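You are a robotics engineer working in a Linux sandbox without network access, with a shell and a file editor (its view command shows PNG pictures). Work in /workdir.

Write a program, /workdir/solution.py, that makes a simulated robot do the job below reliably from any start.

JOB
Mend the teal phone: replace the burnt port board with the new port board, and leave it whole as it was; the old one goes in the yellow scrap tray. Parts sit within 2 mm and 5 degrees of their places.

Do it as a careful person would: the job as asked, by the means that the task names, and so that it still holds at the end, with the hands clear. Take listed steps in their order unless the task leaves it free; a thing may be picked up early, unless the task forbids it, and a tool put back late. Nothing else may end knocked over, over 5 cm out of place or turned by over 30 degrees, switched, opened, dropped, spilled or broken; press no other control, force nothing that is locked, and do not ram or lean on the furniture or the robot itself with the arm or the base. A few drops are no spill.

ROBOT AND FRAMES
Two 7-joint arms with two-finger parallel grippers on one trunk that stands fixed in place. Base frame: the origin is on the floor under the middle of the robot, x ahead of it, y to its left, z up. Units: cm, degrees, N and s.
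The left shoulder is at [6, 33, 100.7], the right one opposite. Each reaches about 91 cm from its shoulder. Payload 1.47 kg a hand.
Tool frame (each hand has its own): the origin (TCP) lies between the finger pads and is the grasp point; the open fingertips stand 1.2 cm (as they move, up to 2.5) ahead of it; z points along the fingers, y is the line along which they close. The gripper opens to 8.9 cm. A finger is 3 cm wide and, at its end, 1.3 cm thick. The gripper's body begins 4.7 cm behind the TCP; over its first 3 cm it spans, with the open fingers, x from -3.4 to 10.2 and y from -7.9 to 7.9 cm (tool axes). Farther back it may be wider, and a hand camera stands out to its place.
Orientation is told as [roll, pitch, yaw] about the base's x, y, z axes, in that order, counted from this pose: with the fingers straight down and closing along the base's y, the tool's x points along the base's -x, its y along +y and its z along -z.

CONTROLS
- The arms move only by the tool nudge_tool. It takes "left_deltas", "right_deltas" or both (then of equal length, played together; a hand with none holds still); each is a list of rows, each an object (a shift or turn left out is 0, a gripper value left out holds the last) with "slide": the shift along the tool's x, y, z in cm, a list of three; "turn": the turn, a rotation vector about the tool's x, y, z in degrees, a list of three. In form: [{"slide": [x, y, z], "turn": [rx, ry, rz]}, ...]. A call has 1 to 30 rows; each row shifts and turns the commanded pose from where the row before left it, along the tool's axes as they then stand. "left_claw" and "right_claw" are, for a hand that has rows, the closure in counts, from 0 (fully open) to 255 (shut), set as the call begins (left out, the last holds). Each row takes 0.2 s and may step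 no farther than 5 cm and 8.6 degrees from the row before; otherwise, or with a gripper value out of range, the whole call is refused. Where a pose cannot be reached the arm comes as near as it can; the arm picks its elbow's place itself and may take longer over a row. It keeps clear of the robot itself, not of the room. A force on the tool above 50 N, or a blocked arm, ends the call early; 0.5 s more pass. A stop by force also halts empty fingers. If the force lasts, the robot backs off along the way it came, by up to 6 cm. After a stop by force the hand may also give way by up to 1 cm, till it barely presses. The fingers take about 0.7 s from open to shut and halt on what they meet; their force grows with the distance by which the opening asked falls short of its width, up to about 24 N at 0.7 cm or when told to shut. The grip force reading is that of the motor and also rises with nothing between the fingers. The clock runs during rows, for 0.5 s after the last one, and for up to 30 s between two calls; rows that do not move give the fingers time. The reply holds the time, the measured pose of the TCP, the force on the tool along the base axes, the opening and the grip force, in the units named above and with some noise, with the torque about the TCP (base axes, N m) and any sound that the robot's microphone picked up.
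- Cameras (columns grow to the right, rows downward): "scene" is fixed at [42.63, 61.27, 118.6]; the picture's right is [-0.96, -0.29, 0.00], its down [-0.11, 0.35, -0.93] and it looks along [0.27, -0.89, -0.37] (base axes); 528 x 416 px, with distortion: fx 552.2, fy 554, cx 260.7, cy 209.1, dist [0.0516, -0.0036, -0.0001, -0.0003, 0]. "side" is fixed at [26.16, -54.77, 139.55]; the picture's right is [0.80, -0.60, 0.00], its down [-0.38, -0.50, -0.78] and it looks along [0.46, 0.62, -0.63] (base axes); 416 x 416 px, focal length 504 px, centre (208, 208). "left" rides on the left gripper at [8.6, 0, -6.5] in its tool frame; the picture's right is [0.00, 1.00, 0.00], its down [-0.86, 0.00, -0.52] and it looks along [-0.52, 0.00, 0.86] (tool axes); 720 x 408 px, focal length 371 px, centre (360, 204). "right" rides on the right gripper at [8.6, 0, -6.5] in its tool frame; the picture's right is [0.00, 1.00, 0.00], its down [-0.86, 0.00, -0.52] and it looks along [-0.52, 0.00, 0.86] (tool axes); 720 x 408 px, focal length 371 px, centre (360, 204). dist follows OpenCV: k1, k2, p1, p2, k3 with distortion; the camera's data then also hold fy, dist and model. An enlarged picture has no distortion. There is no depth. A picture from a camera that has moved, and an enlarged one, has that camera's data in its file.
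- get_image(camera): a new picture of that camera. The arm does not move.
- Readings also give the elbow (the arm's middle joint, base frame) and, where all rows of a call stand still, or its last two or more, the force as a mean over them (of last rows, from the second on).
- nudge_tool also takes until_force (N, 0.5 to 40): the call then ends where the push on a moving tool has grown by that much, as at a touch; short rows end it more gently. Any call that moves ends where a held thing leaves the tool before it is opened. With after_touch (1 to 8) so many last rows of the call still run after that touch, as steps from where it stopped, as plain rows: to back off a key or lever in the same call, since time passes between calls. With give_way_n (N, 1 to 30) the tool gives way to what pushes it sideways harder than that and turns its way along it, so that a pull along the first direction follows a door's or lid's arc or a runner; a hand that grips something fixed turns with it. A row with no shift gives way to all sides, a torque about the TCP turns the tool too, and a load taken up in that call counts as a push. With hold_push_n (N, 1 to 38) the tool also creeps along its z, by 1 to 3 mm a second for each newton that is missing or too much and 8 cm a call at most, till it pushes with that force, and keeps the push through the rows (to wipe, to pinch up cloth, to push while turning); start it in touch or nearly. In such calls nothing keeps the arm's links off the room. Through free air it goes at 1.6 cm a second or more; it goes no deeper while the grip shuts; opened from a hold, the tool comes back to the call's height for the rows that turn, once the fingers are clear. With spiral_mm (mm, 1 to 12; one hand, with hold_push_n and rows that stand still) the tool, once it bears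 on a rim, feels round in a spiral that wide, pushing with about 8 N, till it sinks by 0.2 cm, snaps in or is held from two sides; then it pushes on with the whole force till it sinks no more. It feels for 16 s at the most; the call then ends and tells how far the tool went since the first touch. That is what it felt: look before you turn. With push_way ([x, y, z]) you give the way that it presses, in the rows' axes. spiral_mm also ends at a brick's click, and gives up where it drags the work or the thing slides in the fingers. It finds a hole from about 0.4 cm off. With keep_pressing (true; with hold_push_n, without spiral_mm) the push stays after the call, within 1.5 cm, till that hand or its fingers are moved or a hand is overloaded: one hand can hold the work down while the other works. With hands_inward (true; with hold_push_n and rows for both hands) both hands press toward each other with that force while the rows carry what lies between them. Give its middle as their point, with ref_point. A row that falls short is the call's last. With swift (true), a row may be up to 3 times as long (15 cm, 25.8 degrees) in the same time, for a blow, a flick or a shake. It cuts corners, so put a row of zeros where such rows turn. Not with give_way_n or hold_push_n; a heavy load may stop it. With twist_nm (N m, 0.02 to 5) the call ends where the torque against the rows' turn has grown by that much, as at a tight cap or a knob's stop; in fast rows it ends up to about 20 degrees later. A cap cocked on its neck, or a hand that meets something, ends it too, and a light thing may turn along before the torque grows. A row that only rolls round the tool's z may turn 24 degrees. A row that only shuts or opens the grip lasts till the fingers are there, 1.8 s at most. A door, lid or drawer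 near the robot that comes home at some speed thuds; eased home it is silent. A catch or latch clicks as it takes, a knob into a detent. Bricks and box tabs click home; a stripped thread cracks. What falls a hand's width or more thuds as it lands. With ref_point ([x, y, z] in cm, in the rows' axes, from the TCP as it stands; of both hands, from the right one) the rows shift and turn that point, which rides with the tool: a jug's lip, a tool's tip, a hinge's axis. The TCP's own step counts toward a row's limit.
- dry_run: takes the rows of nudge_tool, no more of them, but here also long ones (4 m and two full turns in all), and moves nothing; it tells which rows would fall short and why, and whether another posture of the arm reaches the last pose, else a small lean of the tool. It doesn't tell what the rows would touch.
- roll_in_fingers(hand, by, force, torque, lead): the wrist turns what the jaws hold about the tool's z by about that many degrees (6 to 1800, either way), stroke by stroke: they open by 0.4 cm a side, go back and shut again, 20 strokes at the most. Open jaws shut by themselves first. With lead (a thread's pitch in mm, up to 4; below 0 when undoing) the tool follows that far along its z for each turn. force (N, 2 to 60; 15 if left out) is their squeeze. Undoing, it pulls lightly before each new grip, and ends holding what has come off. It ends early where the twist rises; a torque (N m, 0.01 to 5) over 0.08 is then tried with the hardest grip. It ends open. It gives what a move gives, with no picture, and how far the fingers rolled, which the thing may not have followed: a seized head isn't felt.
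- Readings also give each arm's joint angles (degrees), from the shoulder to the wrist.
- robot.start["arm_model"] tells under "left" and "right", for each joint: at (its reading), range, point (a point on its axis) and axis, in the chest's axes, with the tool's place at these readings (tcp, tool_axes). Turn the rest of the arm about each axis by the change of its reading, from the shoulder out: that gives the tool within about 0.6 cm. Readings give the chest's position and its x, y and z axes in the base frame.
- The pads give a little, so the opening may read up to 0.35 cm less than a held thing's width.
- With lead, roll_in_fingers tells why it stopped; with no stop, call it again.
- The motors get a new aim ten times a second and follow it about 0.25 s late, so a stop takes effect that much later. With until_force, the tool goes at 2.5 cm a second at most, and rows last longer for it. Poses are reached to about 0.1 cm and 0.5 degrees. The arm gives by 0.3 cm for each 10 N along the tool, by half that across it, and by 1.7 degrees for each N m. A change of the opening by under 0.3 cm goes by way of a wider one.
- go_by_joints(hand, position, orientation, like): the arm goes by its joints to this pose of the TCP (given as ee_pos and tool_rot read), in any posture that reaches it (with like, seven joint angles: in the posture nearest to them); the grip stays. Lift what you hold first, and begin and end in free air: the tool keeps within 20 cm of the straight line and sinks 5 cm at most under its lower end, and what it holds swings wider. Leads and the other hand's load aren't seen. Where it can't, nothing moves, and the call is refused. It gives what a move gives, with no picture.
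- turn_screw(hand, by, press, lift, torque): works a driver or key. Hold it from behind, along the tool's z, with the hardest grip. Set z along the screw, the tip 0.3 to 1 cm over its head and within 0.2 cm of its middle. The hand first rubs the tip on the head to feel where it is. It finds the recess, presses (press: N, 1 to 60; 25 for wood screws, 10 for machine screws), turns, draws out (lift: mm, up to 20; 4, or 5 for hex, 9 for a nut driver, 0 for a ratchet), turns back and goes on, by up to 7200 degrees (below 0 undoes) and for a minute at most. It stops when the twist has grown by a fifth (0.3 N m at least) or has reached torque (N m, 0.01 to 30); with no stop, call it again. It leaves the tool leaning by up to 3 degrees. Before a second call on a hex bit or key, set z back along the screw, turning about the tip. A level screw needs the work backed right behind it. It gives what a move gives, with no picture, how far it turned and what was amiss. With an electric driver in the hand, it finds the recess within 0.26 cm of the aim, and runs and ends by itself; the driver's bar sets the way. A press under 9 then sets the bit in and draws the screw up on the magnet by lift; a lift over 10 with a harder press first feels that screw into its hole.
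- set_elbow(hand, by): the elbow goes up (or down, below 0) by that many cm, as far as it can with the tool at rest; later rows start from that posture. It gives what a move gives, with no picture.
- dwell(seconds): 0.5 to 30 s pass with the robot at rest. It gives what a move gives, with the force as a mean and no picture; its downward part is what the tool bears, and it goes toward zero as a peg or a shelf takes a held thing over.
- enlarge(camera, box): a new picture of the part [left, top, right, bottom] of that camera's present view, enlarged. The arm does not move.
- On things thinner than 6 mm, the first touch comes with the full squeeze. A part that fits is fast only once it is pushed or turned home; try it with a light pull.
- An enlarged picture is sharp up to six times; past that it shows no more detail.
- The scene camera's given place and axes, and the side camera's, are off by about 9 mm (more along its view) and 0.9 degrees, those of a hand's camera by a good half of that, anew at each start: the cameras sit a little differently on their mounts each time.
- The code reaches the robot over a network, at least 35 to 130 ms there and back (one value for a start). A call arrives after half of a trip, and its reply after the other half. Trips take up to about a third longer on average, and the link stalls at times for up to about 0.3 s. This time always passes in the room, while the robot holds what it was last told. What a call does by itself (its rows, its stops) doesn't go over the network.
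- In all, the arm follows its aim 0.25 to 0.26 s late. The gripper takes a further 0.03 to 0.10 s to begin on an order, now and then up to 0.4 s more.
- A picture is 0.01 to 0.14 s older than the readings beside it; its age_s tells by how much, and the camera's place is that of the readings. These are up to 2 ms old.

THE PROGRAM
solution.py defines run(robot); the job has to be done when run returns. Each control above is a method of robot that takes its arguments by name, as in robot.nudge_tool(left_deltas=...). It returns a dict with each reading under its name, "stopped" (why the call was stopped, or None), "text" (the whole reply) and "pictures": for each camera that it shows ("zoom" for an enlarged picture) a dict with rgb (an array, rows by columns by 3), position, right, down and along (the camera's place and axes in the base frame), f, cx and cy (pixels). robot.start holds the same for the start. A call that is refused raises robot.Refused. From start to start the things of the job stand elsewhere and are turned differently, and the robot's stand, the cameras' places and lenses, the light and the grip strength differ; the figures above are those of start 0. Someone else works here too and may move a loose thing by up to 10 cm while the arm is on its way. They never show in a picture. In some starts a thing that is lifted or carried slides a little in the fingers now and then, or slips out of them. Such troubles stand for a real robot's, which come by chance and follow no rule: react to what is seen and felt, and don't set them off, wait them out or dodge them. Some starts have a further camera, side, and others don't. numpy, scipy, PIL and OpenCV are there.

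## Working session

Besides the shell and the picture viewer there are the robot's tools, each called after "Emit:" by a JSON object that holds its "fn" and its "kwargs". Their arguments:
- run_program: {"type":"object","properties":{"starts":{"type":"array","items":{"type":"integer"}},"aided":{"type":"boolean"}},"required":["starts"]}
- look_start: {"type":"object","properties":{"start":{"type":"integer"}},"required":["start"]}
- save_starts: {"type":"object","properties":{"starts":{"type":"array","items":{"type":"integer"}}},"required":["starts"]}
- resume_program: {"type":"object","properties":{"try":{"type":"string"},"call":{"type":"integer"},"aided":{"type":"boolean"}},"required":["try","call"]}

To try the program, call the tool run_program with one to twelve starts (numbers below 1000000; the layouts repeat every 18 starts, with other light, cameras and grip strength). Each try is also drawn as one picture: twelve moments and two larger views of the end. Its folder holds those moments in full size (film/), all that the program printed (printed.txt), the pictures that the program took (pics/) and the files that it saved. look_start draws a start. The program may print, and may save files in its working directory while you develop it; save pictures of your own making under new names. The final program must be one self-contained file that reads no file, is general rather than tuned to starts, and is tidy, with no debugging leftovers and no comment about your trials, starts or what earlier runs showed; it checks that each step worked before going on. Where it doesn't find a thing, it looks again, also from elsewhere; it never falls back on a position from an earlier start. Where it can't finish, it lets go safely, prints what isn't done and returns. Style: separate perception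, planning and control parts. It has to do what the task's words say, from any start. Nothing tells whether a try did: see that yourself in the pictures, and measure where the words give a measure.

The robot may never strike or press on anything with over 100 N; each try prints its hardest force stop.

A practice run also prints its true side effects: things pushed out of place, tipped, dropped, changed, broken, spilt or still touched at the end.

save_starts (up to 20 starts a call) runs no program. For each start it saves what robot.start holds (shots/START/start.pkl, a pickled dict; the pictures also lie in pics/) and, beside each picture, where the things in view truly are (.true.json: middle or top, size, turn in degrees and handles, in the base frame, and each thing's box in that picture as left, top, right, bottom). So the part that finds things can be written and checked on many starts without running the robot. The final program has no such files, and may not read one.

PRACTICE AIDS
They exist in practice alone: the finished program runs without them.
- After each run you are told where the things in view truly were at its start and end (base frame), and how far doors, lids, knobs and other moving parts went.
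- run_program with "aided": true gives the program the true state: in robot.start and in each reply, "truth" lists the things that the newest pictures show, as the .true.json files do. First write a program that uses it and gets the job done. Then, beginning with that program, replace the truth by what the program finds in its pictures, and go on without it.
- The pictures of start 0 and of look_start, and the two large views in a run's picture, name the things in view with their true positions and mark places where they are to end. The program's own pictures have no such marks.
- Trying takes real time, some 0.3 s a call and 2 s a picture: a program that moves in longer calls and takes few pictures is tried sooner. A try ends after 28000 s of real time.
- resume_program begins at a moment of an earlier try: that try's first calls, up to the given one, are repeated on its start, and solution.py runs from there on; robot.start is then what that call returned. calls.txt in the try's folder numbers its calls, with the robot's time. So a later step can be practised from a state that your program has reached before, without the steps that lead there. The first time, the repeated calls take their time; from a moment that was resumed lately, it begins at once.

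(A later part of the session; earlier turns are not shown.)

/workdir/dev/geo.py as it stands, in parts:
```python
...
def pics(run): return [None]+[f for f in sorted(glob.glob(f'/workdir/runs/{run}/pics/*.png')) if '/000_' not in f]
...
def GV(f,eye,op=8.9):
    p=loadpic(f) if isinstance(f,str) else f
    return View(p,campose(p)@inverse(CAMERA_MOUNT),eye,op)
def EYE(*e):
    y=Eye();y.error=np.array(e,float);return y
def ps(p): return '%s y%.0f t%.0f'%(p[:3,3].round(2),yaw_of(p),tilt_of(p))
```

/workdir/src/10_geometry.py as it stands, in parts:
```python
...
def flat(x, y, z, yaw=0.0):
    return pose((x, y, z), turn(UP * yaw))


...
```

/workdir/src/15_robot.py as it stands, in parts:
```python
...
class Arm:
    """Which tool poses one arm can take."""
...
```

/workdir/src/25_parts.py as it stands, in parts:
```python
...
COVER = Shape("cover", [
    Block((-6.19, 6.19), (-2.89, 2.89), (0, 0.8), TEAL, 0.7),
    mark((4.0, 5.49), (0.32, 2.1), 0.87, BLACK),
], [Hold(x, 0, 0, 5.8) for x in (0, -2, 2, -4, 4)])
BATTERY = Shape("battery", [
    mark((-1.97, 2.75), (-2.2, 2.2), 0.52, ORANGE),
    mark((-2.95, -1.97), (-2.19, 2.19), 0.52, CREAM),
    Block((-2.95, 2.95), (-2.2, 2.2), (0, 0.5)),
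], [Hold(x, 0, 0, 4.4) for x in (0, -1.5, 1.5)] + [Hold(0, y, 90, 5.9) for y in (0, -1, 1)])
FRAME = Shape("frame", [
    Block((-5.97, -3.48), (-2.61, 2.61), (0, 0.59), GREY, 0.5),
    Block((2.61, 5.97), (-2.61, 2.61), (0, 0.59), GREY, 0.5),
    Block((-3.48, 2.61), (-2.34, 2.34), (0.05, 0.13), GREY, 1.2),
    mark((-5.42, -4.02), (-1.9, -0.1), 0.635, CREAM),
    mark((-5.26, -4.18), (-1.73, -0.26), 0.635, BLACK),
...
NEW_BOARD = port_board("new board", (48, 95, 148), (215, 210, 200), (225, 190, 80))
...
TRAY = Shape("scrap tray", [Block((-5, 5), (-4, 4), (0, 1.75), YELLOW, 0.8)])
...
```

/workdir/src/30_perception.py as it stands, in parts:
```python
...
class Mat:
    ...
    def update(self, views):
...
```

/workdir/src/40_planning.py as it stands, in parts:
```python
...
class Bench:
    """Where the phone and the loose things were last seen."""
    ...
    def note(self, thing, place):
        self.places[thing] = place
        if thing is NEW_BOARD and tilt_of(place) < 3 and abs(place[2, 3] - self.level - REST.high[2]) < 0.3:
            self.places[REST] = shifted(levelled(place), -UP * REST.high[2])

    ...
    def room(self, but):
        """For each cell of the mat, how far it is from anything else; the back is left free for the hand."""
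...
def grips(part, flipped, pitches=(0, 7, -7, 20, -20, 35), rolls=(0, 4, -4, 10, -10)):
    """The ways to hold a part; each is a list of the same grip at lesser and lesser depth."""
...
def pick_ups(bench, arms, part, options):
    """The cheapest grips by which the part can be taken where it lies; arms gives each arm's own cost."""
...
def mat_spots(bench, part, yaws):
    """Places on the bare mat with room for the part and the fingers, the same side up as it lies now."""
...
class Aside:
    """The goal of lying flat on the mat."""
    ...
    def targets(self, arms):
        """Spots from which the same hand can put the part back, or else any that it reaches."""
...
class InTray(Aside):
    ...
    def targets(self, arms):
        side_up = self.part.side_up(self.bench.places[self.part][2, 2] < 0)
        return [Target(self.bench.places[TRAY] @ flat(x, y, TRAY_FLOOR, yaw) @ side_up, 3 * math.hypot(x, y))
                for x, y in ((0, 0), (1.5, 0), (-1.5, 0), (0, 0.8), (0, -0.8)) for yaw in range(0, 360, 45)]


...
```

```bash
cd /workdir && cat src/30_perception.py src/50_control.py
```

```text
# ======================================================================
# Perception
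# ======================================================================

LIKELY, SURE = 0.45, 0.65
LEANS = ((22, 0), (-22, 0), (0, 18), (0, -18))


class Eye:
    """How far a hand camera truly sits from its given place."""

    LEEWAY = (0.5,) * 6

    def __init__(self):
        self.error = np.zeros(6)
        self.calibrated = False


class View:
    """One picture of a hand camera."""

    def __init__(self, picture, tool, eye, opening):
        self.tool, self.mount = tool, tool @ CAMERA_MOUNT
        self.eye, self.focal = eye, picture["f"]
        self.centre = np.array([picture["cx"], picture["cy"]]) - 0.5
        self.rgb = cv2.GaussianBlur(np.asarray(picture["rgb"], np.float32), (0, 0), 0.7)
        self.size = np.array(self.rgb.shape[1::-1])
        self.fingers = finger_boxes(opening - 0.1, opening, margin=0.2)
        self.open_part = np.ones(self.rgb.shape[:2], np.float32)
        for box in self.fingers:
            corners, _ = self.project(self.tool, corners_of([box]))
            cv2.fillConvexPoly(self.open_part, cv2.convexHull(corners.astype(np.int32)), 0)

    @property
    def camera(self):
        return nudged(self.mount, self.eye.error)

    def project(self, frame, points):
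        """The pixels and depths of points given in a frame."""
        seen = apply(inverse(self.camera) @ frame, points)
        depth = np.maximum(seen[..., 2], 1.0)
        return self.centre + self.focal * seen[..., :2] / depth[..., None], depth

    def shows(self, frame, points, border=3):
        """Which points lie in the picture and not behind a finger."""
        pixels, _ = self.project(frame, points)
        to_tool = inverse(self.tool)
        hidden = screened(apply(to_tool @ frame, points), (to_tool @ self.camera)[:3, 3], self.fingers)
        return ((pixels > border) & (pixels < self.size - 1 - border)).all(1) & ~hidden


def sample(image, pixels, beyond=cv2.BORDER_REPLICATE):
    """The image's values at rows and columns of pixels."""
    return cv2.remap(image, pixels.astype(np.float32), None, cv2.INTER_LINEAR, borderMode=beyond)


Edges = namedtuple("Edges", "view index planes found")


def find_edges(view, shape, place, span):
    """Looks for each of the shape's edge points up to span (cm) to either side of where it is expected.

    An edge that is found gives a plane through the camera, in which that point has to lie.
    """
    index = shape.edges_seen_from((inverse(place) @ view.camera)[:3, 3])
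    index = index[view.shows(place, shape.points[index], border=8)]
    if not len(index):
        return Edges(view, index, np.zeros((0, 3)), np.zeros(0, bool))
    points, outward = shape.points[index], shape.outward[index]
    pixels, depth = view.project(place, points)
    along = view.project(place, points + 0.1 * np.cross(UP, outward))[0] - pixels
    normals = along[:, ::-1] * (1, -1) / (np.linalg.norm(along, axis=1, keepdims=True) + 1e-9)
    inward = np.where(shape.printed[index], 0, shape.face[index])[:, None] * UP + outward
    normals *= -np.sign(((view.project(place, points - 0.1 * inward)[0] - pixels) * normals).sum(1))[:, None]
    reach = max(3.0, span * view.focal / depth.mean())
    offsets = np.arange(-math.ceil(reach) - 5, math.ceil(reach) + 6)
    profile = sample(view.rgb, pixels[:, None] + offsets[:, None] * normals[:, None])
    shades = shade(profile)
    unlike = unlikeness(shades, shape.shades[index][:, None])
    inner, outer = unlike[:, 2:-8], unlike[:, 8:-2]
    step = np.linalg.norm(shades[:, 7:-3] - shades[:, 3:-7], axis=2)
    score = step * np.exp(-(inner / 0.55) ** 2) * np.clip((outer - inner) / 0.15 + 0.3, 0, 1)
    best = np.argmax(score * np.exp(-0.5 * (offsets[5:-5] / reach) ** 2), axis=1)
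    rows = np.arange(len(index))
    window = best[:, None] + np.arange(2, 9)
    slope = np.linalg.norm(np.diff(profile[rows[:, None], window], axis=1), axis=2) ** 2 + 1e-6
    shift = (slope * (offsets[window[:, :-1]] + 0.5)).sum(1) / slope.sum(1)
    planes = np.c_[normals, -(((pixels - view.centre) * normals).sum(1) + shift) / view.focal]
    return Edges(view, index, planes, score[rows, best] > 0.06)


def edge_gaps(edges, shape, place):
    """How far each edge point is from its plane, and how that changes as the place or the camera is nudged."""
    to_camera = inverse(edges.view.camera) @ place
    points = shape.points[edges.index]
    seen, planes = apply(to_camera, points), edges.planes @ to_camera[:3, :3]
    slopes = np.c_[planes, np.radians(np.cross(points, planes)),
                   -edges.planes, -np.radians(np.cross(seen, edges.planes))]
    return (seen * edges.planes).sum(1), slopes


Fit = namedtuple("Fit", "place quality")
FREE = (3, 3, 3, 30, 30, 30)
LEVEL = (3, 3, 3, 0.01, 0.01, 30)
LYING = (3, 3, 0.01, 0.01, 0.01, 30)


def align(shape, place, guess, sets, scales, leeway, calibrate):
    """Moves the shape, and with calibrate the camera too, till its edge points lie in their planes."""
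    eye = sets[0].view.eye
    firmness = 1 / np.r_[leeway, eye.LEEWAY if calibrate else np.full(6, 1e-6)] ** 2
    found = np.concatenate([edges.found for edges in sets])
    for scale in scales:
        gaps, slopes = map(np.concatenate, zip(*(edge_gaps(edges, shape, place) for edges in sets)))
        weighted = slopes.T * found * (scale / (scale ** 2 + gaps ** 2)) ** 2
        offset = np.r_[difference(guess, place), eye.error * calibrate]
        change = -np.linalg.solve(weighted @ slopes + np.diag(firmness), weighted @ gaps + firmness * offset)
        place = nudged(place, change[:6])
        eye.error = eye.error + change[6:] * calibrate
    weights = np.concatenate([shape.weights[edges.index] for edges in sets])
    return Fit(place, float(weights @ (found & (np.abs(gaps) < 2 * scales[-1])) / (weights.sum() + 2)))


def fit(shape, guess, views, leeway=FREE, span=None, calibrate=False):
    """Where the views show the shape, up to span from the guess; the quality is the share of edges that agree.

    leeway tells how far it may lie from the guess, along and about its own axes.
    """
    best = Fit(guess, 0.0)
    for reach in np.geomspace(span or 0.25 + 0.1 * shape.radius, 0.06 + 0.007 * shape.radius, 4):
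        sets = [find_edges(view, shape, best.place, reach) for view in views]
        best = align(shape, best.place, guess, sets, reach / np.array([2, 3, 4]), leeway, calibrate)
    return best


def either_way_round(shape, guesses, views, leeway=FREE):
    """The best fit from any of the guesses, each also tried turned end for end."""
    fits = [fit(shape, nudged(guess, (0, 0, 0, 0, 0, yaw)), views, leeway) for guess in guesses for yaw in (0, 180)]
    return max(fits, key=lambda found: found.quality, default=Fit(None, 0.0))


def identify(shape, views, guess, heights):
    """How the shape lies in close views: as guessed, or else anywhere near; a part also upside down or leaning."""
    leeway, flips, leans = (FREE, (False, True), LEANS) if shape.holds else (LYING, (False,), ())
    best = either_way_round(shape, [guess], views, leeway)
    if best.quality < SURE:
        guesses = [candidate.place for flipped in flips
                   for candidate in scan(shape, views, guess[:3, 3], 3, heights, (flipped,))[:1]]
        guesses += [nudged(place, (0, 0, 0, *lean, 0)) for place in guesses for lean in leans]
        best = max(best, either_way_round(shape, guesses, views, leeway), key=lambda found: found.quality)
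    level = levelled(best.place)
    if shape.holds and norm(difference(best.place, level)[3:]) < 1 + 4 / shape.radius:
        return fit(shape, level, views, LEVEL, span=0.15)
    return best


def calibrate_eye(shape, views, guess):
    """Finds the camera's true mount, and the shape's place, from views of a level shape from all round."""
    sets = []
    for view in views:
        guesses = [candidate.place for candidate in scan(shape, [view], guess[:3, 3], 3, [shape.lowest(guess)])[:1]]
        own = either_way_round(shape, guesses + [guess], [view])
        if own.quality > LIKELY and norm(difference(own.place, guess)[3:]) < 20:
            sets.append(find_edges(view, shape, own.place, 0.1))
    if len(sets) < 5:
        return Fit(guess, 0.0)
    place = align(shape, guess, guess, sets, np.geomspace(2, 0.03, 10), LEVEL, True).place
    return fit(shape, levelled(place), views, LEVEL, span=0.15, calibrate=True)


def ground_grid(centre, reach, cell, height):
    """Points of a level square, in rows along y and columns along x."""
    steps = np.arange(-(count := round(reach / cell)), count + 1) * cell
    return np.stack(np.broadcast_arrays(centre[0] + steps, centre[1] + steps[:, None], height), -1)


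def top_view(view, grid):
    """The shades that a view shows at a grid's points, and where it shows any."""
    pixels, _ = view.project(np.eye(4), grid)
    return shade(sample(view.rgb, pixels)), sample(view.open_part, pixels, cv2.BORDER_CONSTANT) > 0.9


def likeness(shape, views, grid):
    """For each of the shape's colours, how much each point of the grid looks like it in the views."""
    total, count = 0.0, 0.3
    for shades, shown in (top_view(view, grid) for view in views):
        unlike = unlikeness(shades, shade(shape.colours)[:, None, None])
        total, count = total + np.exp(-(unlike / 0.3) ** 2) * shown, count + shown
    return (total / count).astype(np.float32)


def match(layers, stencil, yaw):
    """How well the stencil, turned by yaw, matches at each point: the main colour must, the others should."""
    half = len(stencil) // 2
    spin = cv2.getRotationMatrix2D((half, half), -yaw, 1)
    main, *others = (cv2.filter2D(layer, -1, cv2.warpAffine(weights, spin, weights.shape),
                                  borderType=cv2.BORDER_CONSTANT)
                     for layer, weights in zip(layers, np.moveaxis(stencil, 2, 0)) if weights.any())
    return main * (1 - stencil[..., 1:].sum() + sum(others))


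Candidate = namedtuple("Candidate", "place score")


def scan(shape, views, centre, reach, heights, flips=(False,)):
    """Where, by its colours, the shape may lie level with its foot at one of the heights; the likeliest first."""
    cell, yaws, found = shape.radius / 9, range(0, 360, 15), []
    for flipped, height in itertools.product(flips, heights):
        top = shape.high[2] - shape.blocks[0].z[0] if flipped else shape.blocks[0].z[1]
        grid = ground_grid(centre, reach + shape.radius, cell, height + top)
        layers, stencil = likeness(shape, views, grid), shape.stencil(cell, flipped)
        scores = np.array([match(layers, stencil, yaw) for yaw in yaws])
        best = scores.max(0)
        for row, column in np.argwhere((best == ndimage.maximum_filter(best, 9)) & (best > 0.1)):
            place = flat(*grid[row, column, :2], height, yaws[scores[:, row, column].argmax()])
            found.append(Candidate(place @ shape.side_up(flipped), best[row, column]))
    kept = []
    for candidate in sorted(found, key=lambda candidate: -candidate.score)[:100]:
        if all(norm(candidate.place[:2, 3] - other.place[:2, 3]) > shape.radius for other in kept):
            kept.append(candidate)
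    return kept


class Mat:
    """Which parts of the work mat round the phone are bare."""

    CELL = 0.5

    def __init__(self, phone, level):
        self.grid = ground_grid(phone[:3, 3], 36, self.CELL, level)
        self.near = np.linalg.norm(self.grid[..., :2] - phone[:2, 3], axis=2) < 15
        self.bare = np.zeros(self.near.shape, bool)

    def update(self, views):
        seen, bare = np.zeros((2, *self.bare.shape), bool)
        for shades, shown in (top_view(view, self.grid) for view in views):
            if (shown & self.near).sum() > self.near.sum() / 3:
                unlike = (shades - np.median(shades[shown & self.near], axis=0)) * (1, 1, 0.4)
                seen, bare = seen | shown, bare | shown & (np.linalg.norm(unlike, axis=2) < 0.22)
        self.bare = np.where(seen, bare, self.bare)


# ======================================================================
# Control
# ======================================================================

class Setback(Exception):
    """A step went wrong in a way that a fresh look and another attempt may put right."""


class Unfinished(Exception):
    """The job can't be taken further."""


class Hand:
    """Moves one hand and keeps track of the pose that it was last told to take."""

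    READY = (52, 20, 100, 90), (45, 20, -25, 110, 10, 65, -75)
    PARKED = (38, 38, 103, 90), (5, -10, -10, 120, 0, 70, -90)

    def __init__(self, robot, side):
        self.robot, self.side = robot, side
        self.arm, self.eye = Arm(robot.start, side), Eye()
        self.reply = robot.start
        self.aim = self.pose
        self.held_width = None
        self.clicked = self.stuck = False

    def reading(self, name):
        return self.reply[f"{self.side}_{name}"]

    @property
    def pose(self):
        angles = Rotation.from_euler("xyz", self.reading("tool_rot"), degrees=True)
        return pose(self.reading("ee_pos"), angles.as_matrix() @ FINGERS_DOWN)

    @property
    def opening(self):
        return self.reading("gripper_width")

    def steps(self, start, end, speed):
        """The poses of the rows that lead from start to end, at 0.2 s a row."""
        (yaw0, lean0), (yaw1, lean1) = yaw_and_lean(start), yaw_and_lean(end)
        yaw0, yaw1 = self.arm.wound(yaw0), self.arm.wound(yaw1)
        way = end[:3, 3] - start[:3, 3]
        count = max(1, math.ceil(max(5 * norm(way) / speed, (abs(yaw1 - yaw0) + norm(lean1 - lean0)) / 8.2)))
        return [pose(start[:3, 3] + way * share,
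                     tool_rotation(yaw0 + (yaw1 - yaw0) * share, lean0 + (lean1 - lean0) * share))
                for share in np.arange(1, count + 1) / count]

    def move(self, *targets, speed=20.0, rest=0, opening=None, **options):
        """Goes through the targets; tells whether the move was ended by a touch."""
        path = [self.aim]
        for target in targets:
            path += self.steps(path[-1], target, speed)
        path += [path[-1]] * rest
        if opening is not None:
            options[f"{self.side}_claw"] = round(float(np.interp(opening, OPENINGS, CLAW_COUNTS)))
        return any(self.play(path[first:first + 31], options) for first in range(0, len(path) - 1, 30))

    def play(self, path, options):
        changes = [difference(a, b) for a, b in zip(path, path[1:])]
        rows = [{"slide": change[:3].tolist(), "turn": change[3:].tolist()} for change in changes]
        self.reply = self.robot.nudge_tool(**{f"{self.side}_deltas": rows}, **options)
        text, stopped = self.reply["text"], self.reply["stopped"] or ""
        heard = " ".join(line for line in text.splitlines() if line.startswith("heard"))
        self.clicked |= "snap" in heard or "click" in heard
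        touched, short = "row's line" in stopped, "out of reach" in text
        if touched or "hold_push_n" in options:
            way = unit(path[-1][:3, 3] - path[0][:3, 3]) if touched else path[-1][:3, 2]
            base = path[0] if touched else path[-1]
            self.aim = shifted(base, way * (way @ (self.pose[:3, 3] - base[:3, 3])))
        else:
            self.aim = self.pose if stopped or short else path[-1]
        if "left the tool" in stopped or self.held_width and self.opening < self.held_width - 0.25:
            self.held_width = None
            raise Setback("the part slipped out of the fingers")
        if short or stopped and not touched:
            self.stuck = True
            raise Setback(stopped or f"the {self.side} hand fell short")
        return touched

    def go_to(self, station):
        """Goes up, and then by the joints to a pose in free air, in a posture that is good to go on from."""
        (x, y, z, yaw), posture = station
        target = pose((x, self.arm.sign * y, z), tool_rotation(self.arm.sign * yaw))
        if norm(difference(self.pose, target)) < 2:
            return
        if self.aim[2, 3] < z - 9:
            with contextlib.suppress(Setback):
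                self.move(shifted(self.aim, (-2, 0, z - 8 - self.aim[2, 3])))
        try:
            self.reply = self.robot.go_by_joints(hand=self.side, position=target[:3, 3].tolist(),
                                                 orientation=[0, 0, self.arm.sign * yaw], like=list(posture))
        except self.robot.Refused:
            self.move(target)
        self.aim, self.stuck = self.pose, False
        if self.reply["stopped"]:
            raise Setback(self.reply["stopped"])

    def trust_reading(self, share):
        """In free air, moves the tracked aim toward where the hand is measured to be."""
        self.aim = nudged(self.aim, share * difference(self.aim, self.pose))

    def settle(self, target, tolerance):
        """Goes to the target and corrects what is missed sideways, till that is within the tolerance."""
        for _ in range(6):
            if self.move(target, speed=1.5, until_force=4):
                return
            miss = difference(target, self.pose)
            if norm(miss[:2]) < tolerance and abs(miss[2]) < max(tolerance, 0.08) and norm(miss[3:]) < 0.7:
                return
            self.trust_reading(0.55)

    def lift_off(self, *targets):
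        """Goes into free air, where the aim can be told from the reading again after a push."""
        self.move(*targets, speed=5, rest=1)
        if abs(self.aim[2, 3] - self.pose[2, 3]) > 0.12:
            self.trust_reading(1.0)

    def press(self, force):
        self.move(rest=5, hold_push_n=force)

    def feel_round(self, radius):
        """Pushes lightly while going round in a widening spiral and back, so that a part finds its way in."""
        turns = np.linspace(0, 1, 25)[1:]
        spiral = radius * turns * np.exp(6j * np.pi * turns)
        self.move(*(shifted(self.aim, (point.real, point.imag, 0)) for point in spiral), self.aim,
                  rest=2, hold_push_n=3)

    def squeeze(self, width):
        """Grips a thing of that width; small things more gently."""
        self.move(rest=3, opening=width - (0.4 if width < 2 else 0.8))
        if abs(self.opening - width) > 0.22 or self.reading("gripper_force") < 3:
            self.release(width)
            raise Setback("the fingers missed the part")
        self.held_width, self.clicked = self.opening, False

    def release(self, width):
        self.held_width = None
        self.move(rest=3, opening=width + 2 * FINGER_GAP)

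    def look(self, point=None, radius=math.inf):
        """A picture, enlarged so that it just holds the radius round the point."""
        if point is not None:
            x, y, depth = apply(inverse(nudged(self.pose @ CAMERA_MOUNT, self.eye.error)), point)
            lens = self.robot.start["pictures"][self.side]
            size = np.array(lens["rgb"].shape[1::-1])
            share = max(2 * lens["f"] * radius / depth / size[1], 1 / 6)
            if share < 0.9:
                middle = np.array([lens["cx"], lens["cy"]]) + lens["f"] * np.array([x, y]) / depth
                corner = np.clip(middle - size * share / 2, 0, size * (1 - share))
                box = np.r_[corner, corner + size * share].round().astype(int).tolist()
                return self.view(self.robot.enlarge(camera=self.side, box=box)["pictures"]["zoom"])
        return self.view(self.robot.get_image(camera=self.side)["pictures"][self.side])

    def view(self, picture):
        return View(picture, self.pose, self.eye, self.opening)


class Hands:
    """The two hands; one works while the other is parked."""

    def __init__(self, robot):
        self.both = [Hand(robot, side) for side in ("left", "right")]
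        self.working = None

    def use(self, arm):
        hand, other = sorted(self.both, key=lambda hand: hand.arm is not arm)
        if hand is not self.working:
            other.go_to(Hand.PARKED)
            self.working = hand
            hand.go_to(Hand.READY)
        return hand

    def use_for(self, point, slack):
        """Keeps to the working hand if it holds something or has that much reach left at the point."""
        def reach(hand):
            return hand.arm.slack(pose(point, tool_rotation(180)))

        if self.working and (self.working.held_width or reach(self.working) > slack):
            return self.working
        return self.use(max(self.both, key=reach).arm)
```

```bash
cd /workdir && cat src/60_scout.py src/70_mover.py src/90_job.py; cat dev/full.sh dev/log.py dev/ex1.py
```

```text
class Scout:
    """Takes the pictures that tell where things are, and keeps the bench up to date."""

    # Distance, yaw, slant and line of sight; they differ widely so that every error of the mount shows.
    CALIBRATION_VIEWS = ((17, 30, 30, (15, 0)), (27, 75, 10, (36, 20)), (15, 105, 40, (40, 0)),
                         (23, 135, 0, (12, -25)), (19, 180, 30, (38, 0)), (28, 210, 20, (15, 25)),
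                         (17, 255, 0, (20, 0)), (24, 285, 30, (30, -20)))
    AHEAD = np.array([62.0, 0.0, 75.0])

    def __init__(self, hands):
        self.hands, self.bench = hands, None
        self.known, self.lost = set(), set()

    def view_from(self, point, radius, *station):
        """A list of one picture of the point; an empty one if no such view is within reach."""
        hand, floor = self.hands.working, 3.5 + (self.bench.safe_height() if self.bench else point[2] + 2)
        tool = viewpoint(hand.arm, point, floor, *station)
        if tool is None:
            return []
        via = [shifted(hand.aim, UP * (floor - hand.aim[2, 3]))] if hand.aim[2, 3] < floor - 0.5 else []
        hand.move(*via, tool, rest=2, opening=None if hand.held_width else WIDE_OPEN)
        return [hand.look(point, radius)]

    def overview(self, point, distance):
        self.hands.use_for(point, slack=-10)
        return [view for side in (-1, 1)
                for view in self.view_from(point + (0, side * distance / 6, 0), math.inf, distance, 180, 0)]

    def survey_mat(self):
        views = self.overview(self.bench.phone[:3, 3] + (5, 0, -PHONE_HEIGHT), 36)
        self.bench.mat.update(views)
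        self.known.add(self.bench.mat)
        return views

    def calibrate(self, thing, guess, heights):
        """Learns the working camera's mount from a thing that lies level; gives the thing's place, or None."""
        eye = self.hands.working.eye
        views = self.view_from(thing.centre(guess), thing.radius + 3, 18 + thing.radius, 180, 0)
        rough = identify(thing, views, guess, heights) if views else Fit(guess, 0.0)
        if rough.quality < LIKELY or tilt_of(rough.place) > 12:
            return None
        for station in self.CALIBRATION_VIEWS:
            views += self.view_from(thing.centre(rough.place), thing.radius + 2, *station)
        found = calibrate_eye(thing, views, levelled(rough.place))
        eye.calibrated = found.quality > LIKELY
        eye.error *= eye.calibrated
        return found.place if eye.calibrated else None

    def prepare_camera(self, thing, guess):
        """Calibrates the working camera if it isn't yet: on the cover if that is near enough, else on the thing."""
        hand, cover = self.hands.working, self.bench.places[COVER]
        if not hand.eye.calibrated and not hand.held_width and hand.arm.slack(cover @ pose(rotation=FINGERS_DOWN)) > -4:
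            self.calibrate(COVER, cover, self.bench.heights(COVER))
        if not hand.eye.calibrated and thing.holds:
            self.calibrate(thing, guess, self.bench.heights(thing))

    def examine(self, thing, guess):
        """Looks closely at a guessed place; gives the thing's exact place, or None if it isn't there."""
        centre = thing.centre(guess)
        hand = self.hands.use_for(centre, slack=-8)
        if self.bench is None:
            return self.calibrate(thing, guess, guess[2, 3] + np.array([-2, 0, 2]))
        self.prepare_camera(thing, guess)
        yaw = np.clip(abs(hand.arm.wound(yaw_and_lean(hand.aim)[0])), 70, 260)
        views = [view for aside, slant in ((-40, 30), (0, 0), (40, 30))
                 for view in self.view_from(centre, thing.radius + 1, 15 + 1.1 * thing.radius, yaw + aside, slant)]
        found = identify(thing, views, guess, self.bench.heights(thing)) if views else Fit(guess, 0.0)
        return found.place if found.quality > LIKELY else None

    def lookouts(self, first):
        """Wide pictures, each set with its middle and reach: of one place, and then of the whole bench."""
        yield self.overview(first, 24), first, 12
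        for x, y in itertools.product((3, -10), (0, -24, 24)):
            point = np.r_[self.AHEAD[:2] + (x, y), first[2]]
            yield self.overview(point, 33), point, 22

    def search(self, thing, pictures, heights, flips=(False,)):
        """Goes through sets of wide pictures, and looks closely at what is likeliest in each."""
        for views, centre, reach in pictures:
            candidates = scan(thing, views, centre, reach, heights, flips) if views else []
            for guess, score in candidates[:3]:
                if score > 0.6 * candidates[0].score and (place := self.examine(thing, guess)) is not None:
                    return place
        raise Unfinished(f"the {thing.name} was not found")

    def locate(self, thing):
        """Brings a thing's place up to date, looking where it was last and then farther off."""
        bench = self.bench
        last = bench.places[thing]
        place = None if thing in self.lost else self.examine(thing, last)
        if place is None:
            flips = (False, True) if thing in self.lost and thing.holds else (False,)
            place = self.search(thing, self.lookouts(np.r_[last[:2, 3], bench.level]), bench.heights(thing), flips)
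        bench.note(thing, place)
        self.known.add(thing)
        self.lost.discard(thing)

    def confirm(self, thing):
        """Checks from where the hand is that a thing still lies where it was seen."""
        place = self.bench.places[thing]
        found = fit(thing, place, [self.hands.working.look(thing.centre(place), thing.radius + 0.6)], LYING)
        if found.quality < 0.6 * LIKELY or norm(found.place[:3, 3] - place[:3, 3]) > 0.3 + 0.04 * thing.radius:
            self.known.discard(thing)
            raise Setback(f"the {thing.name} is no longer where it was")

    def find_everything(self):
        """Finds the phone exactly, and the tray and the new board well enough to keep clear of them."""
        views = [hand.view(hand.robot.start["pictures"][hand.side]) for hand in self.hands.both]
        pictures = itertools.chain([(views, self.AHEAD, 33)], self.lookouts(self.AHEAD))
        self.bench = bench = Bench(levelled(self.search(COVER, pictures, self.AHEAD[2] + np.arange(-11, 12, 2))))
        self.known = set(bench.places)
        views, centre = self.survey_mat(), np.r_[bench.phone[:2, 3], bench.level]
        for thing, height in ((TRAY, bench.level), (NEW_BOARD, bench.level + REST.high[2])):
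            likeliest = [place for place, score in scan(thing, views, centre, 34, [height])[:1] if score > 0.15]
            bench.note(thing, likeliest[0] if likeliest else self.search(thing, self.lookouts(centre), [height]))
        return bench


class Mover:
    """Carries out planned moves with the working hand."""

    SNAP_FORCES = (12, 15, 18)

    def __init__(self, hands, scout):
        self.hands, self.scout, self.bench = hands, scout, scout.bench

    @property
    def hand(self):
        return self.hands.working

    def approach(self, part, grip, tool, opening):
        """Brings the fingers over the part, and checks that it is still there."""
        poses = [overhead(self.bench, part, grip, stop, more=2.5) for stop in by_way_of_upright(tool) + [tool]]
        self.hand.move(*poses, shifted(poses[-1], -2 * UP), rest=1, opening=opening)
        if part not in self.bench.fast:
            self.scout.confirm(part)

    def take(self, part, grip):
        """Grips the part; gives the grip as it has turned out."""
        hand, bench = self.hand, self.bench
        tool = bench.places[part] @ inverse(grip.in_hand)
        bench.failed_grips.append(tool)
        self.approach(part, grip, tool, grip.width + 2 * FINGER_GAP)
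        hand.settle(shifted(tool, UP * (part.high[2] + 0.1)), 0.03 * part.radius)
        hand.settle(tool, 0.035 * part.radius)
        if hand.pose[2, 3] > tool[2, 3] + 0.2:
            raise Setback(f"the fingers met something beside the {part.name}")
        hand.squeeze(grip.width)
        bench.failed_grips.pop()
        bench.fast.discard(part)
        off_plan = (inverse(hand.pose) @ bench.places[part] - grip.in_hand)[:3, 3]
        return grip._replace(in_hand=shifted(grip.in_hand, off_plan * (1, 0, 1)))

    def carry(self, part, grip, target):
        start, end = self.hand.aim, target @ inverse(grip.in_hand)
        first, *others = (overhead(self.bench, part, grip, stop)
                          for stop in [start, *by_way_of_upright(start), *by_way_of_upright(end), end])
        self.hand.move(first, speed=3)
        self.hand.move(*others, speed=14, rest=1)

    def set_down(self, tool):
        if not self.hand.move(shifted(tool, UP * 0.4), speed=2.5, until_force=3):
            self.hand.move(shifted(tool, -UP * 0.3), speed=0.8, until_force=2.5)

    def seat(self, part, tool):
        """Lets the part into its seat and presses it home; tries again if it doesn't snap or sink in."""
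        hand = self.hand
        for trial, force in enumerate(self.SNAP_FORCES):
            hand.lift_off(shifted(tool, UP * (part.high[2] + 0.2)))
            hand.settle(shifted(tool, UP * 0.8 * part.high[2]), 0.06)
            hand.move(shifted(tool, UP * 0.15), speed=1.5, until_force=3)
            if part is NEW_BOARD or trial:
                hand.feel_round(0.2 + 0.02 * part.radius)
            if part is not NEW_BOARD:
                hand.press(force)
            if hand.clicked:
                self.bench.fast.add(part)
            if hand.clicked or part is NEW_BOARD and hand.pose[2, 3] < tool[2, 3] + 0.08:
                return

    def transfer(self, part, move):
        hand, bench = self.hand, self.bench
        grip = self.take(part, move.grip)
        try:
            self.carry(part, grip, move.target)
            if isinstance(move.goal, InTray):
                self.scout.confirm(TRAY)
            tool = move.target @ inverse(grip.in_hand)
            self.seat(part, tool) if isinstance(move.goal, InSeat) else self.set_down(tool)
        except Setback:
            bench.places[part] = flat(*part.centre(hand.pose @ grip.in_hand)[:2], bench.level)
            self.scout.lost.add(part)
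            raise
        bench.places[part] = levelled(move.target)
        hand.release(hand.held_width)
        above = overhead(bench, part, grip, hand.aim, more=2)
        hand.lift_off(above, *by_way_of_upright(above))

    def drag(self, part, move):
        """Slides the part along under the shut fingertips."""
        hand, bench, grip = self.hand, self.bench, move.grip
        start, end = (place @ inverse(grip.in_hand) for place in (levelled(bench.places[part]), move.target))
        self.approach(part, grip, start, WIDE_OPEN)
        hand.move(shifted(start, UP * 1.5), speed=4, rest=2, opening=0)
        hand.move(shifted(start, -UP * 0.5), speed=1.5, until_force=2)
        way = (end - start)[:3, 3] * (1, 1, 0)
        hand.move(pose(hand.aim[:3, 3] + way, end[:3, :3]), speed=2, rest=1, hold_push_n=3)
        if move.goal:
            hand.feel_round(0.3)
        bench.places[part] = move.target
        hand.lift_off(overhead(bench, part, grip, hand.aim, more=2))

    def make(self, part, move):
        self.scout.known -= {part, self.bench.mat}
        self.transfer(part, move) if move.grip.width else self.drag(part, move)

    def back_off(self):
        """Sets down whatever the working hand holds and takes the hand up."""
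        hand = self.hand
        if hand.held_width:
            with contextlib.suppress(Setback):
                hand.move(shifted(hand.aim, UP * (self.bench.level - hand.aim[2, 3])), speed=2, until_force=3)
            hand.release(hand.opening)
        with contextlib.suppress(Setback):
            above = shifted(hand.aim, UP * max(self.bench.safe_height() + 5 - hand.aim[2, 3], 1))
            hand.lift_off(above, *by_way_of_upright(above))
        if hand.stuck:
            hand.go_to(Hand.READY)


# ======================================================================
# The job
# ======================================================================

class Repair:
    """Takes the phone apart, swaps its port board and puts it together again."""

    ATTEMPTS, MOVES = 10, 9

    def __init__(self, hands):
        self.hands, self.scout = hands, Scout(hands)
        self.bench = self.scout.find_everything()
        self.mover = Mover(hands, self.scout)

    def advance(self, goal):
        """Looks, and makes the next move toward the goal; tells whether it was seen to be met instead."""
        scout, bench, part = self.scout, self.bench, goal.part
        for thing in goal.things:
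            if thing not in scout.known:
                scout.locate(thing)
        if goal.is_met():
            return True
        arms = {hand.arm: 15 * (hand is not self.hands.working) for hand in self.hands.both}
        move = None if type(goal) is Aside else plan_move(bench, arms, goal)
        if move is None or move.goal is None:
            if bench.mat not in scout.known:
                scout.survey_mat()
            move = plan_move(bench, arms, goal)
        if move is None:
            raise Unfinished(f"no way was found to bring the {part.name} {goal.words}")
        if move.arm is not self.hands.working.arm:
            self.hands.use(move.arm)
            scout.prepare_camera(part, bench.places[part])
            if part not in bench.fast:
                scout.known.discard(part)
                return False
        self.mover.make(part, move)
        return False

    def attempt(self, goal):
        """Works toward the goal till it is met or something goes wrong."""
        try:
            return any(self.advance(goal) for _ in range(self.MOVES))
        except Setback as setback:
            print(f"Starting over with the {goal.part.name}: {setback}.")
            self.mover.back_off()
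            return False

    def reach(self, goal):
        if not any(self.attempt(goal) for _ in range(self.ATTEMPTS)):
            raise Unfinished(f"the {goal.part.name} could not be brought {goal.words}")

    def fit_board_under_frame(self):
        """The board lies loose till the frame is on, so it is checked again after any mishap with the frame."""
        for _ in range(self.ATTEMPTS):
            self.reach(InSeat(self.bench, NEW_BOARD))
            if self.attempt(InSeat(self.bench, FRAME)):
                return
            self.reach(Aside(self.bench, FRAME))
            self.scout.known.discard(NEW_BOARD)
        raise Unfinished("the frame could not be put on")

    def run(self):
        for part in (COVER, BATTERY, FRAME):
            self.reach(Aside(self.bench, part))
        self.reach(InTray(self.bench, BURNT_BOARD))
        self.fit_board_under_frame()
        for part in (BATTERY, COVER):
            self.reach(InSeat(self.bench, part))
        self.scout.known -= {TRAY, BURNT_BOARD}
        self.reach(InTray(self.bench, BURNT_BOARD))


def run(robot):
    hands = Hands(robot)
    try:
        Repair(hands).run()
        print("The phone is whole again with its new port board, and the burnt one is in the scrap tray.")
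    except (Unfinished, Setback) as reason:
        print(f"The repair is not finished: {reason}.")
    with contextlib.suppress(Setback):
        hands.working and hands.working.go_to(Hand.READY)
#!/bin/bash
# the whole program with the development log, plus stdin if given "-"
cd /workdir
cat src/*.py dev/log.py $1 > solution.py


# ---- development log
import time as _time
np.set_printoptions(suppress=True,precision=2,linewidth=200)
_LOG=open('log.txt','w');_S={'pic':0,'truth':{},'clock':0,'calls':0}
NAMES={'cover':'teal back cover','battery':'orange phone battery','frame':'grey speaker frame','new board':'new port board','burnt board':'burnt port board','scrap tray':'yellow scrap tray'}
def log(*a,loud=False):
    print('%6.1f c%d p%d'%(_S['clock'],_S['calls'],_S['pic']),*a,file=_LOG,flush=True)
    if loud: print('%.0f'%_S['clock'],*a)
def ps(p): return 'None' if p is None else '%s y%.1f t%.1f'%(p[:3,3],yaw_of(p),tilt_of(p))
def tr(thing):
    t=_S['truth'].get(NAMES.get(thing.name));return ' TRUE %s y%d t%d'%(t['centre'],t['yaw'],t['tilt']) if t else ''
class _Spy:
    def __init__(s,r): s.r=r;s.start=r.start;s.Refused=r.Refused
    def __getattr__(s,n):
        def f(**k):
            r=getattr(s.r,n)(**k);_S['calls']+=1;_S['pic']+=len(r.get('pictures') or {});_S['clock']=r.get('clock',_S['clock'])
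            for t in r.get('truth',[]): _S['truth'][t['name']]=t
            h=[l for l in r['text'].splitlines() if l.startswith('heard')]
            if n in('nudge_tool','go_by_joints'):
                sd='left' if 'left_deltas' in k or k.get('hand')=='left' else 'right'
                log('    .',sd[0],len(k.get(sd+'_deltas',[])),r[sd+'_ee_pos'],r[sd+'_tool_rot'],'F',r[sd+'_wrist_force'],'w',r[sd+'_gripper_width'],r[sd+'_gripper_force'],(r['stopped'] or '')[:60],*h)
            return r
        return f
def _wrap(owner,name,say):
    f=owner[name] if isinstance(owner,dict) else getattr(owner,name)
    def g(*a,**k):
        t=_time.process_time()
        try: r=f(*a,**k)
        except Setback as e:
            if not hasattr(e,'said'): e.said=1;log('SETBACK in',name,e,loud=True)
            raise
        s=say(r,*a,**k)
        if s: log(name,s,'(%.1fs)'%(_time.process_time()-t))
        return r
    owner.__setitem__(name,g) if isinstance(owner,dict) else setattr(owner,name,g)
_G=globals()
_wrap(_G,'identify',lambda r,s,v,*a:'%s q%.2f %s eye %s%s'%(s.name,r.quality,ps(r.place),v[0].eye.error.round(3).tolist(),tr(s)))
_wrap(_G,'calibrate_eye',lambda r,s,v,*a:'%s n%d q%.2f %s eye %s%s'%(s.name,len(v),r.quality,ps(r.place),v[0].eye.error.round(3).tolist(),tr(s)))
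_wrap(_G,'scan',lambda r,s,v,c,reach,*a:reach>3 and '%s %d %s'%(s.name,len(r),' | '.join('%.2f %s'%(k.score,ps(k.place)) for k in r[:3])))
_wrap(_G,'plan_move',lambda r,b,a,g:'%s %s '%(g.part.name,type(g).__name__)+('%s %s w%.1f cost %.0f tool %s yaw %.0f lean %s -> %s'%(type(r.goal).__name__,r.arm.side,r.grip.width,r.grip.cost,(t:=b.places[g.part]@inverse(r.grip.in_hand))[:3,3],r.arm.wound(yaw_and_lean(t)[0]),yaw_and_lean(t)[1][:2].round(),ps(r.target)) if r else 'NONE'))
_wrap(_G,'fit',lambda r,s,g,v,leeway=None,**k:leeway is LYING and len(v)==1 and '%s q%.2f %s'%(s.name,r.quality,difference(g,r.place)[[0,1,5]]))
_wrap(Mover,'seat',lambda r,s,p,t:'%s clicked %s miss %s'%(p.name,s.hand.clicked,apply(s.hand.pose,(0,0,2.5))-apply(t,(0,0,2.5))))
_wrap(Hand,'feel_round',lambda r,s,*a:'%s F %s'%(s.pose[:3,3],s.reading('wrist_force')))
_wrap(Hand,'press',lambda r,s,*a:'%s F %s'%(s.pose[:3,3],s.reading('wrist_force')))
_wrap(Hands,'use',lambda r,s,a:None)
_wrap(Hand,'go_to',lambda r,s,a:'%s %s'%(s.side,a[0]))
_wrap(Repair,'advance',lambda r,s,g:r and 'DONE %s %s %s'%(g.part.name,type(g).__name__,difference(s.bench.seat(g.part),s.bench.places[g.part]) if isinstance(g,InSeat) else ''))
_run=run
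def run(robot):
    t=_time.time();_run(_Spy(robot));log('END real %.0f cpu %.0f'%(_time.time()-t,_time.process_time()),loud=True)
import pickle
def run(robot):
    st=pickle.load(open('/workdir/shots/12/start.pkl','rb'));robot.start={**st,**robot.start,'pictures':st['pictures']}
    h=Hand(robot,'right');h.held_width=None
    base=pose((57.98,5.965,78.90),tool_rotation(180))
    def tip(): return apply(h.pose,(0,0,2.5))-apply(base,(0,0,2.5))
    def spiral(t,r,turns,n): return [shifted(t,(r*k/n*math.cos(2*math.pi*turns*k/n),r*k/n*math.sin(2*math.pi*turns*k/n),0)) for k in range(1,n+1)]
    for name in 'DEFG':
        for off in ((.1,0),(-.1,0),(0,.1),(0,-.1),(.09,.09),(-.09,.09),(.09,-.09),(-.09,-.09)):
            t=shifted(base,(*off,0))
            h.move(shifted(h.aim,UP*(79.5-h.aim[2,3])),speed=3);h.aim=h.pose
            h.settle(shifted(t,UP*.4),.06);a=tip();t0=h.reply['clock'];low=shifted(t,-UP*.12)
            try:
                if name=='D': h.move(low,*spiral(low,.24,3,24),low,speed=2,rest=2)
                if name=='E': h.move(low,*[shifted(low,(x,y,0)) for x,y in ((.2,0),(.2,0),(0,0),(-.2,0),(-.2,0),(0,0),(0,.2),(0,.2),(0,0),(0,-.2),(0,-.2),(0,0),(.15,.15),(.15,.15),(-.15,.15),(-.15,.15),(-.15,-.15),(-.15,-.15),(.15,-.15),(.15,-.15),(0,0))],speed=2,rest=2)
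                if name=='F':
                    h.move(shifted(t,UP*.2),speed=1);h.move(rest=3,hold_push_n=4,spiral_mm=1.5)
                if name=='G':
                    low=shifted(t,UP*.1);h.move(low,speed=2);h.move(*spiral(low,.24,3,24),low,speed=2,rest=2,hold_push_n=3)
            except Setback as e: pass
            print(name,off,'from',a[:2].round(2),'to',tip().round(2),'F',h.reading('wrist_force'),'%.1fs'%(h.reply['clock']-t0),h.reading('tool_rot')[2],(h.reply['stopped'] or '')[30:50])
```

```bash
cd /workdir && ls runs/029_start3 runs/029_start3/pics; cat runs/029_start3/log.txt | tail -8; grep snap runs/029_start4/log.txt; grep DONE runs/029_start4/log.txt; cat dev/geo.py | head -50; cat dev/lay.py; ls dev
```

```text
runs/029_start3:
calls.txt
film
film.png
log.txt
pics
printed.txt
solution.py

runs/029_start3/pics:
000_left.json
000_left.png
000_right.json
000_right.png
000_scene.json
000_scene.png
000_side.json
000_side.png
006_zoom.json
006_zoom.png
009_left.json
009_left.png
011_zoom.json
011_zoom.png
014_left.json
014_left.png
016_zoom.json
016_zoom.png
018_zoom.json
018_zoom.png
021_zoom.json
021_zoom.png
023_left.json
023_left.png
026_zoom.json
026_zoom.png
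029_left.json
029_left.png
031_left.json
031_left.png
047_zoom.json
047_zoom.png
049_zoom.json
049_zoom.png
052_zoom.json
052_zoom.png
054_left.json
054_left.png
057_left.json
057_left.png
072_zoom.json
072_zoom.png
074_zoom.json
074_zoom.png
077_zoom.json
077_zoom.png
079_left.json
079_left.png
081_left.json
081_left.png
 108.8 c60 p19 identify battery q0.96 [60.51  6.02 74.21] y179.7 t0.0 eye [-0.405, 0.146, -0.101, -0.033, 0.544, -0.103] TRUE [60.5, 6.0, 74.5] y180 t0 (0.2s)
 108.8 c60 p19 advance DONE battery Aside  (0.2s)
 111.8 c61 p19     . l 11 [67.45, 0.06, 100.9] [0.1, 22.0, 180.0] F [-0.1, 0.0, 0.9] w 8.86 0.2 
 113.5 c63 p20     . l 5 [67.57, 12.04, 100.82] [0.0, 22.1, 179.9] F [-0.6, 0.1, -0.2] w 8.86 0.0 
 113.5 c64 p21 plan_move frame Aside NONE (0.5s)
 116.7 c65 p21     . l 0 [51.94, 20.02, 100.0] [-0.2, -0.1, 90.1] F [0.5, 0.0, -0.1] w 8.86 0.2 
 116.7 c65 p21 go_to left (52, 20, 100, 90) (0.0s)
 116.7 c65 p21 END real 130 cpu 12
 233.3 c149 p39     . l 5 [67.99, 11.66, 78.61] [0.0, 0.2, -90.2] F [-4.9, -0.2, 12.0] w 5.26 27.9  heard: snap
 264.6 c174 p43     . l 5 [68.0, 16.41, 78.99] [0.2, 0.0, -90.3] F [-7.0, 1.6, 12.4] w 4.38 27.3  heard: snap
 298.2 c195 p47     . l 5 [67.99, 16.03, 78.52] [-0.2, 0.2, 90.2] F [-7.9, 2.1, 12.2] w 5.81 28.1  heard: snap
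  73.6 c40 p14 advance DONE cover Aside  (0.3s)
 106.3 c61 p19 advance DONE battery Aside  (0.3s)
 139.1 c81 p24 advance DONE frame Aside  (0.3s)
 175.0 c109 p31 advance DONE burnt board InTray  (0.2s)
 215.1 c137 p38 advance DONE new board InSeat [ 0.03  0.04  0.03  0.    0.   -0.04] (0.3s)
 244.4 c157 p42 advance DONE frame InSeat [ 0.01 -0.01  0.01 -0.    0.   -0.14] (0.2s)
 275.7 c182 p46 advance DONE battery InSeat [ 0.02  0.    0.03 -0.   -0.   -0.36] (0.2s)
 309.3 c203 p50 advance DONE cover InSeat [ 0.01  0.   -0.01  0.   -0.    0.08] (0.2s)
 327.0 c215 p56 advance DONE burnt board InTray  (0.4s)
import json,glob,sys,pickle,time
for f in sorted(glob.glob('/workdir/src/[1-4]*.py')): exec(open(f).read())
np.set_printoptions(suppress=True,precision=3,linewidth=170)
def loadpic(f):
    p=json.load(open(f[:-4]+'.json'));p={k:(np.array(v) if isinstance(v,list) else v) for k,v in p.items()}
    p['rgb']=cv2.imread(f)[:,:,::-1].copy();return p
def pics(run): return [None]+[f for f in sorted(glob.glob(f'/workdir/runs/{run}/pics/*.png')) if '/000_' not in f]
def draw(v,shape,place,span=.1):
    e=find_edges(v,shape,place,span);im=np.ascontiguousarray(v.rgb.astype('u1'))
    px=v.project(place,shape.points[e.index])[0];g=edge_gaps(e,shape,place)[0]
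    for p,f,d in zip(px,e.found,g): cv2.circle(im,(int(p[0]*16),int(p[1]*16)),24,(0,255,0) if f and abs(d)<.03 else ((255,255,0) if f else (255,0,255)),-1,cv2.LINE_AA,4)
    return im
def save(ims,cols,name='a'):
    ims=list(ims)+[ims[0]*0]*(-len(ims)%cols)
    cv2.imwrite(f'/workdir/pics/{name}.png',np.vstack([np.hstack(ims[i:i+cols]) for i in range(0,len(ims),cols)])[:,:,::-1])
def dims(shape,pairs,span=.12):
    "refit each block's faces; pairs = (view, place)"
    rows=[]
    for v,place in pairs:
        e=find_edges(v,shape,place,span);g,J=edge_gaps(e,shape,place)
        rows+=[(i,gg,j[:3],f) for i,gg,j,f in zip(e.index,g,J,e.found)]
    owner=np.concatenate([np.full(len(outline(B,min(.3,shape.radius/16))[0])*(1+(B.z[0]!=B.z[1])),b) for b,B in enumerate(shape.blocks)])
    for b,B in enumerate(shape.blocks):
        A=[];y=[];n=0
        for i,g,j,f in rows:
            if owner[i]!=b: continue
            n+=1
            if not f: continue
            a=np.zeros(6);o=shape.outward[i];ax=int(abs(o[1])>.5);a[2*ax+int(o[ax]>0)]=j[ax];a[4+int(shape.face[i]>0)]=j[2];A.append(a);y.append(-g)
        if not A: continue
        A=np.array(A);y=np.array(y);x=np.zeros(6)
        for s in (.1,.05,.03,.02,.02):
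            w=s*s/(s*s+(A@x-y)**2)**2;x=np.linalg.solve(A.T*w@A+np.eye(6)/.05**2,A.T*w@y)
        print('  ',b,(np.array(B[:3]).ravel()+x).round(3),'d',x.round(2),'found %.2f in %.2f res %.3f'%(len(y)/n,(abs(A@x-y)<.03).sum()/n,np.median(abs(A@x-y))))
def campose(p):
    u,_,vt=np.linalg.svd(np.c_[p['right'],p['down'],p['along']]);return pose(p['position'],u@vt)
def GV(f,eye,op=8.9):
    p=loadpic(f) if isinstance(f,str) else f
    return View(p,campose(p)@inverse(CAMERA_MOUNT),eye,op)
def EYE(*e):
    y=Eye();y.error=np.array(e,float);return y
def ps(p): return '%s y%.0f t%.0f'%(p[:3,3].round(2),yaw_of(p),tilt_of(p))
import json,glob
for n in range(18):
    tr={}
    for f in glob.glob(f'/workdir/shots/{n}/pics/*.true.json'):
        for t in json.load(open(f))['things']: tr[t['name']]=t
    print(n,*['%s %s %d'%(k[:4],tr[k]['centre'][:2],tr[k]['yaw']) if k in tr else '-' for k in ('teal back cover','new port board','yellow scrap tray')],tr['new port board']['centre'][2] if 'new port board' in tr else '')
cal0.py
cal1.py
col.py
dbg.py
ds.py
err12.npy
ex1.py
full.sh
geo.py
kin.py
lay.py
lib.py
log.py
mk.sh
mont.py
show.py
slip.py
t1.py
t10.py
t11.py
t12.py
t13.py
t2.py
t3.py
t4.py
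t5.py
t6.py
t7.py
t8.py
t9.py
```

```bash
cd /workdir && cat > dev/t14.py <<'E'
exec(open('/workdir/dev/geo.py').read())
st=pickle.load(open('/workdir/shots/3/start.pkl','rb'))
b=Bench(flat(68,6.02,76.35,-90));b.fast-={COVER,BATTERY}
b.note(COVER,flat(68.16,25.6,74.2,-90));b.note(BATTERY,flat(60.5,6.02,74.2,180));b.note(TRAY,flat(73.75,-8.34,74.2,30));b.note(NEW_BOARD,flat(63.63,-13.09,75.4,0))
eye=EYE(-0.405, 0.146, -0.101, -0.033, 0.544, -0.103)
P=pics('029_start3');b.mat.update([GV(f,eye) for f in P[-2:]])
arms={Arm(st,'left'):0,Arm(st,'right'):15}
ways=pick_ups(b,arms,FRAME,list(grips(FRAME,False)))
print(len(ways),[(round(w[0]),w[1].side) for w in ways])
g=Aside(b,FRAME);print(len(g.targets({a for _,a,_ in ways})))
for t in (0,90): print(t,[ps(s.place) for s in mat_spots(b,FRAME,[-90+t])][:30])
r=b.room(FRAME)
im=np.clip(r*40,0,255).astype('u1');im=np.dstack([im,im,b.mat.bare*np.uint8(120)])
im=cv2.resize(im.transpose(1,0,2)[::-1,::-1].copy(),None,fx=5,fy=5,interpolation=0)
cv2.imwrite('/workdir/pics/a.png',np.hstack([im,cv2.resize(np.vstack([cv2.imread(f) for f in P[-2:]]),(640,725))]))
E
python3 dev/t14.py
```

```text
40 [(2, 'left'), (2, 'left'), (9, 'left'), (9, 'left'), (9, 'left'), (9, 'left'), (13, 'left'), (13, 'left'), (14, 'left'), (14, 'left'), (16, 'left'), (16, 'left'), (16, 'left'), (16, 'left'), (19, 'left'), (19, 'left'), (21, 'left'), (21, 'left'), (21, 'left'), (21, 'right'), (21, 'right'), (22, 'left'), (24, 'right'), (24, 'right'), (29, 'right'), (29, 'right'), (36, 'right'), (36, 'right'), (37, 'right'), (37, 'right'), (40, 'right'), (40, 'right'), (41, 'right'), (41, 'right'), (50, 'right'), (50, 'right'), (53, 'right'), (53, 'right'), (53, 'right'), (53, 'right')]
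0
0 ['[77.    4.52 74.2 ] y-90 t0', '[78.5   4.52 74.2 ] y-90 t0', '[77.    6.02 74.2 ] y-90 t0', '[78.5   6.02 74.2 ] y-90 t0', '[77.    7.52 74.2 ] y-90 t0', '[78.5   7.52 74.2 ] y-90 t0', '[77.    9.02 74.2 ] y-90 t0', '[78.5   9.02 74.2 ] y-90 t0', '[77.   10.52 74.2 ] y-90 t0', '[78.5  10.52 74.2 ] y-90 t0', '[77.   12.02 74.2 ] y-90 t0', '[78.5  12.02 74.2 ] y-90 t0', '[77.   13.52 74.2 ] y-90 t0', '[78.5  13.52 74.2 ] y-90 t0', '[77.   15.02 74.2 ] y-90 t0', '[78.5  15.02 74.2 ] y-90 t0', '[77.   16.52 74.2 ] y-90 t0', '[78.5  16.52 74.2 ] y-90 t0', '[77.   18.02 74.2 ] y-90 t0', '[78.5  18.02 74.2 ] y-90 t0', '[77.   19.52 74.2 ] y-90 t0', '[78.5  19.52 74.2 ] y-90 t0', '[77.   21.02 74.2 ] y-90 t0', '[78.5  21.02 74.2 ] y-90 t0', '[77.   22.52 74.2 ] y-90 t0', '[78.5  22.52 74.2 ] y-90 t0', '[77.   24.02 74.2 ] y-90 t0', '[78.5  24.02 74.2 ] y-90 t0', '[77.   25.52 74.2 ] y-90 t0', '[78.5  25.52 74.2 ] y-90 t0']
90 []
```

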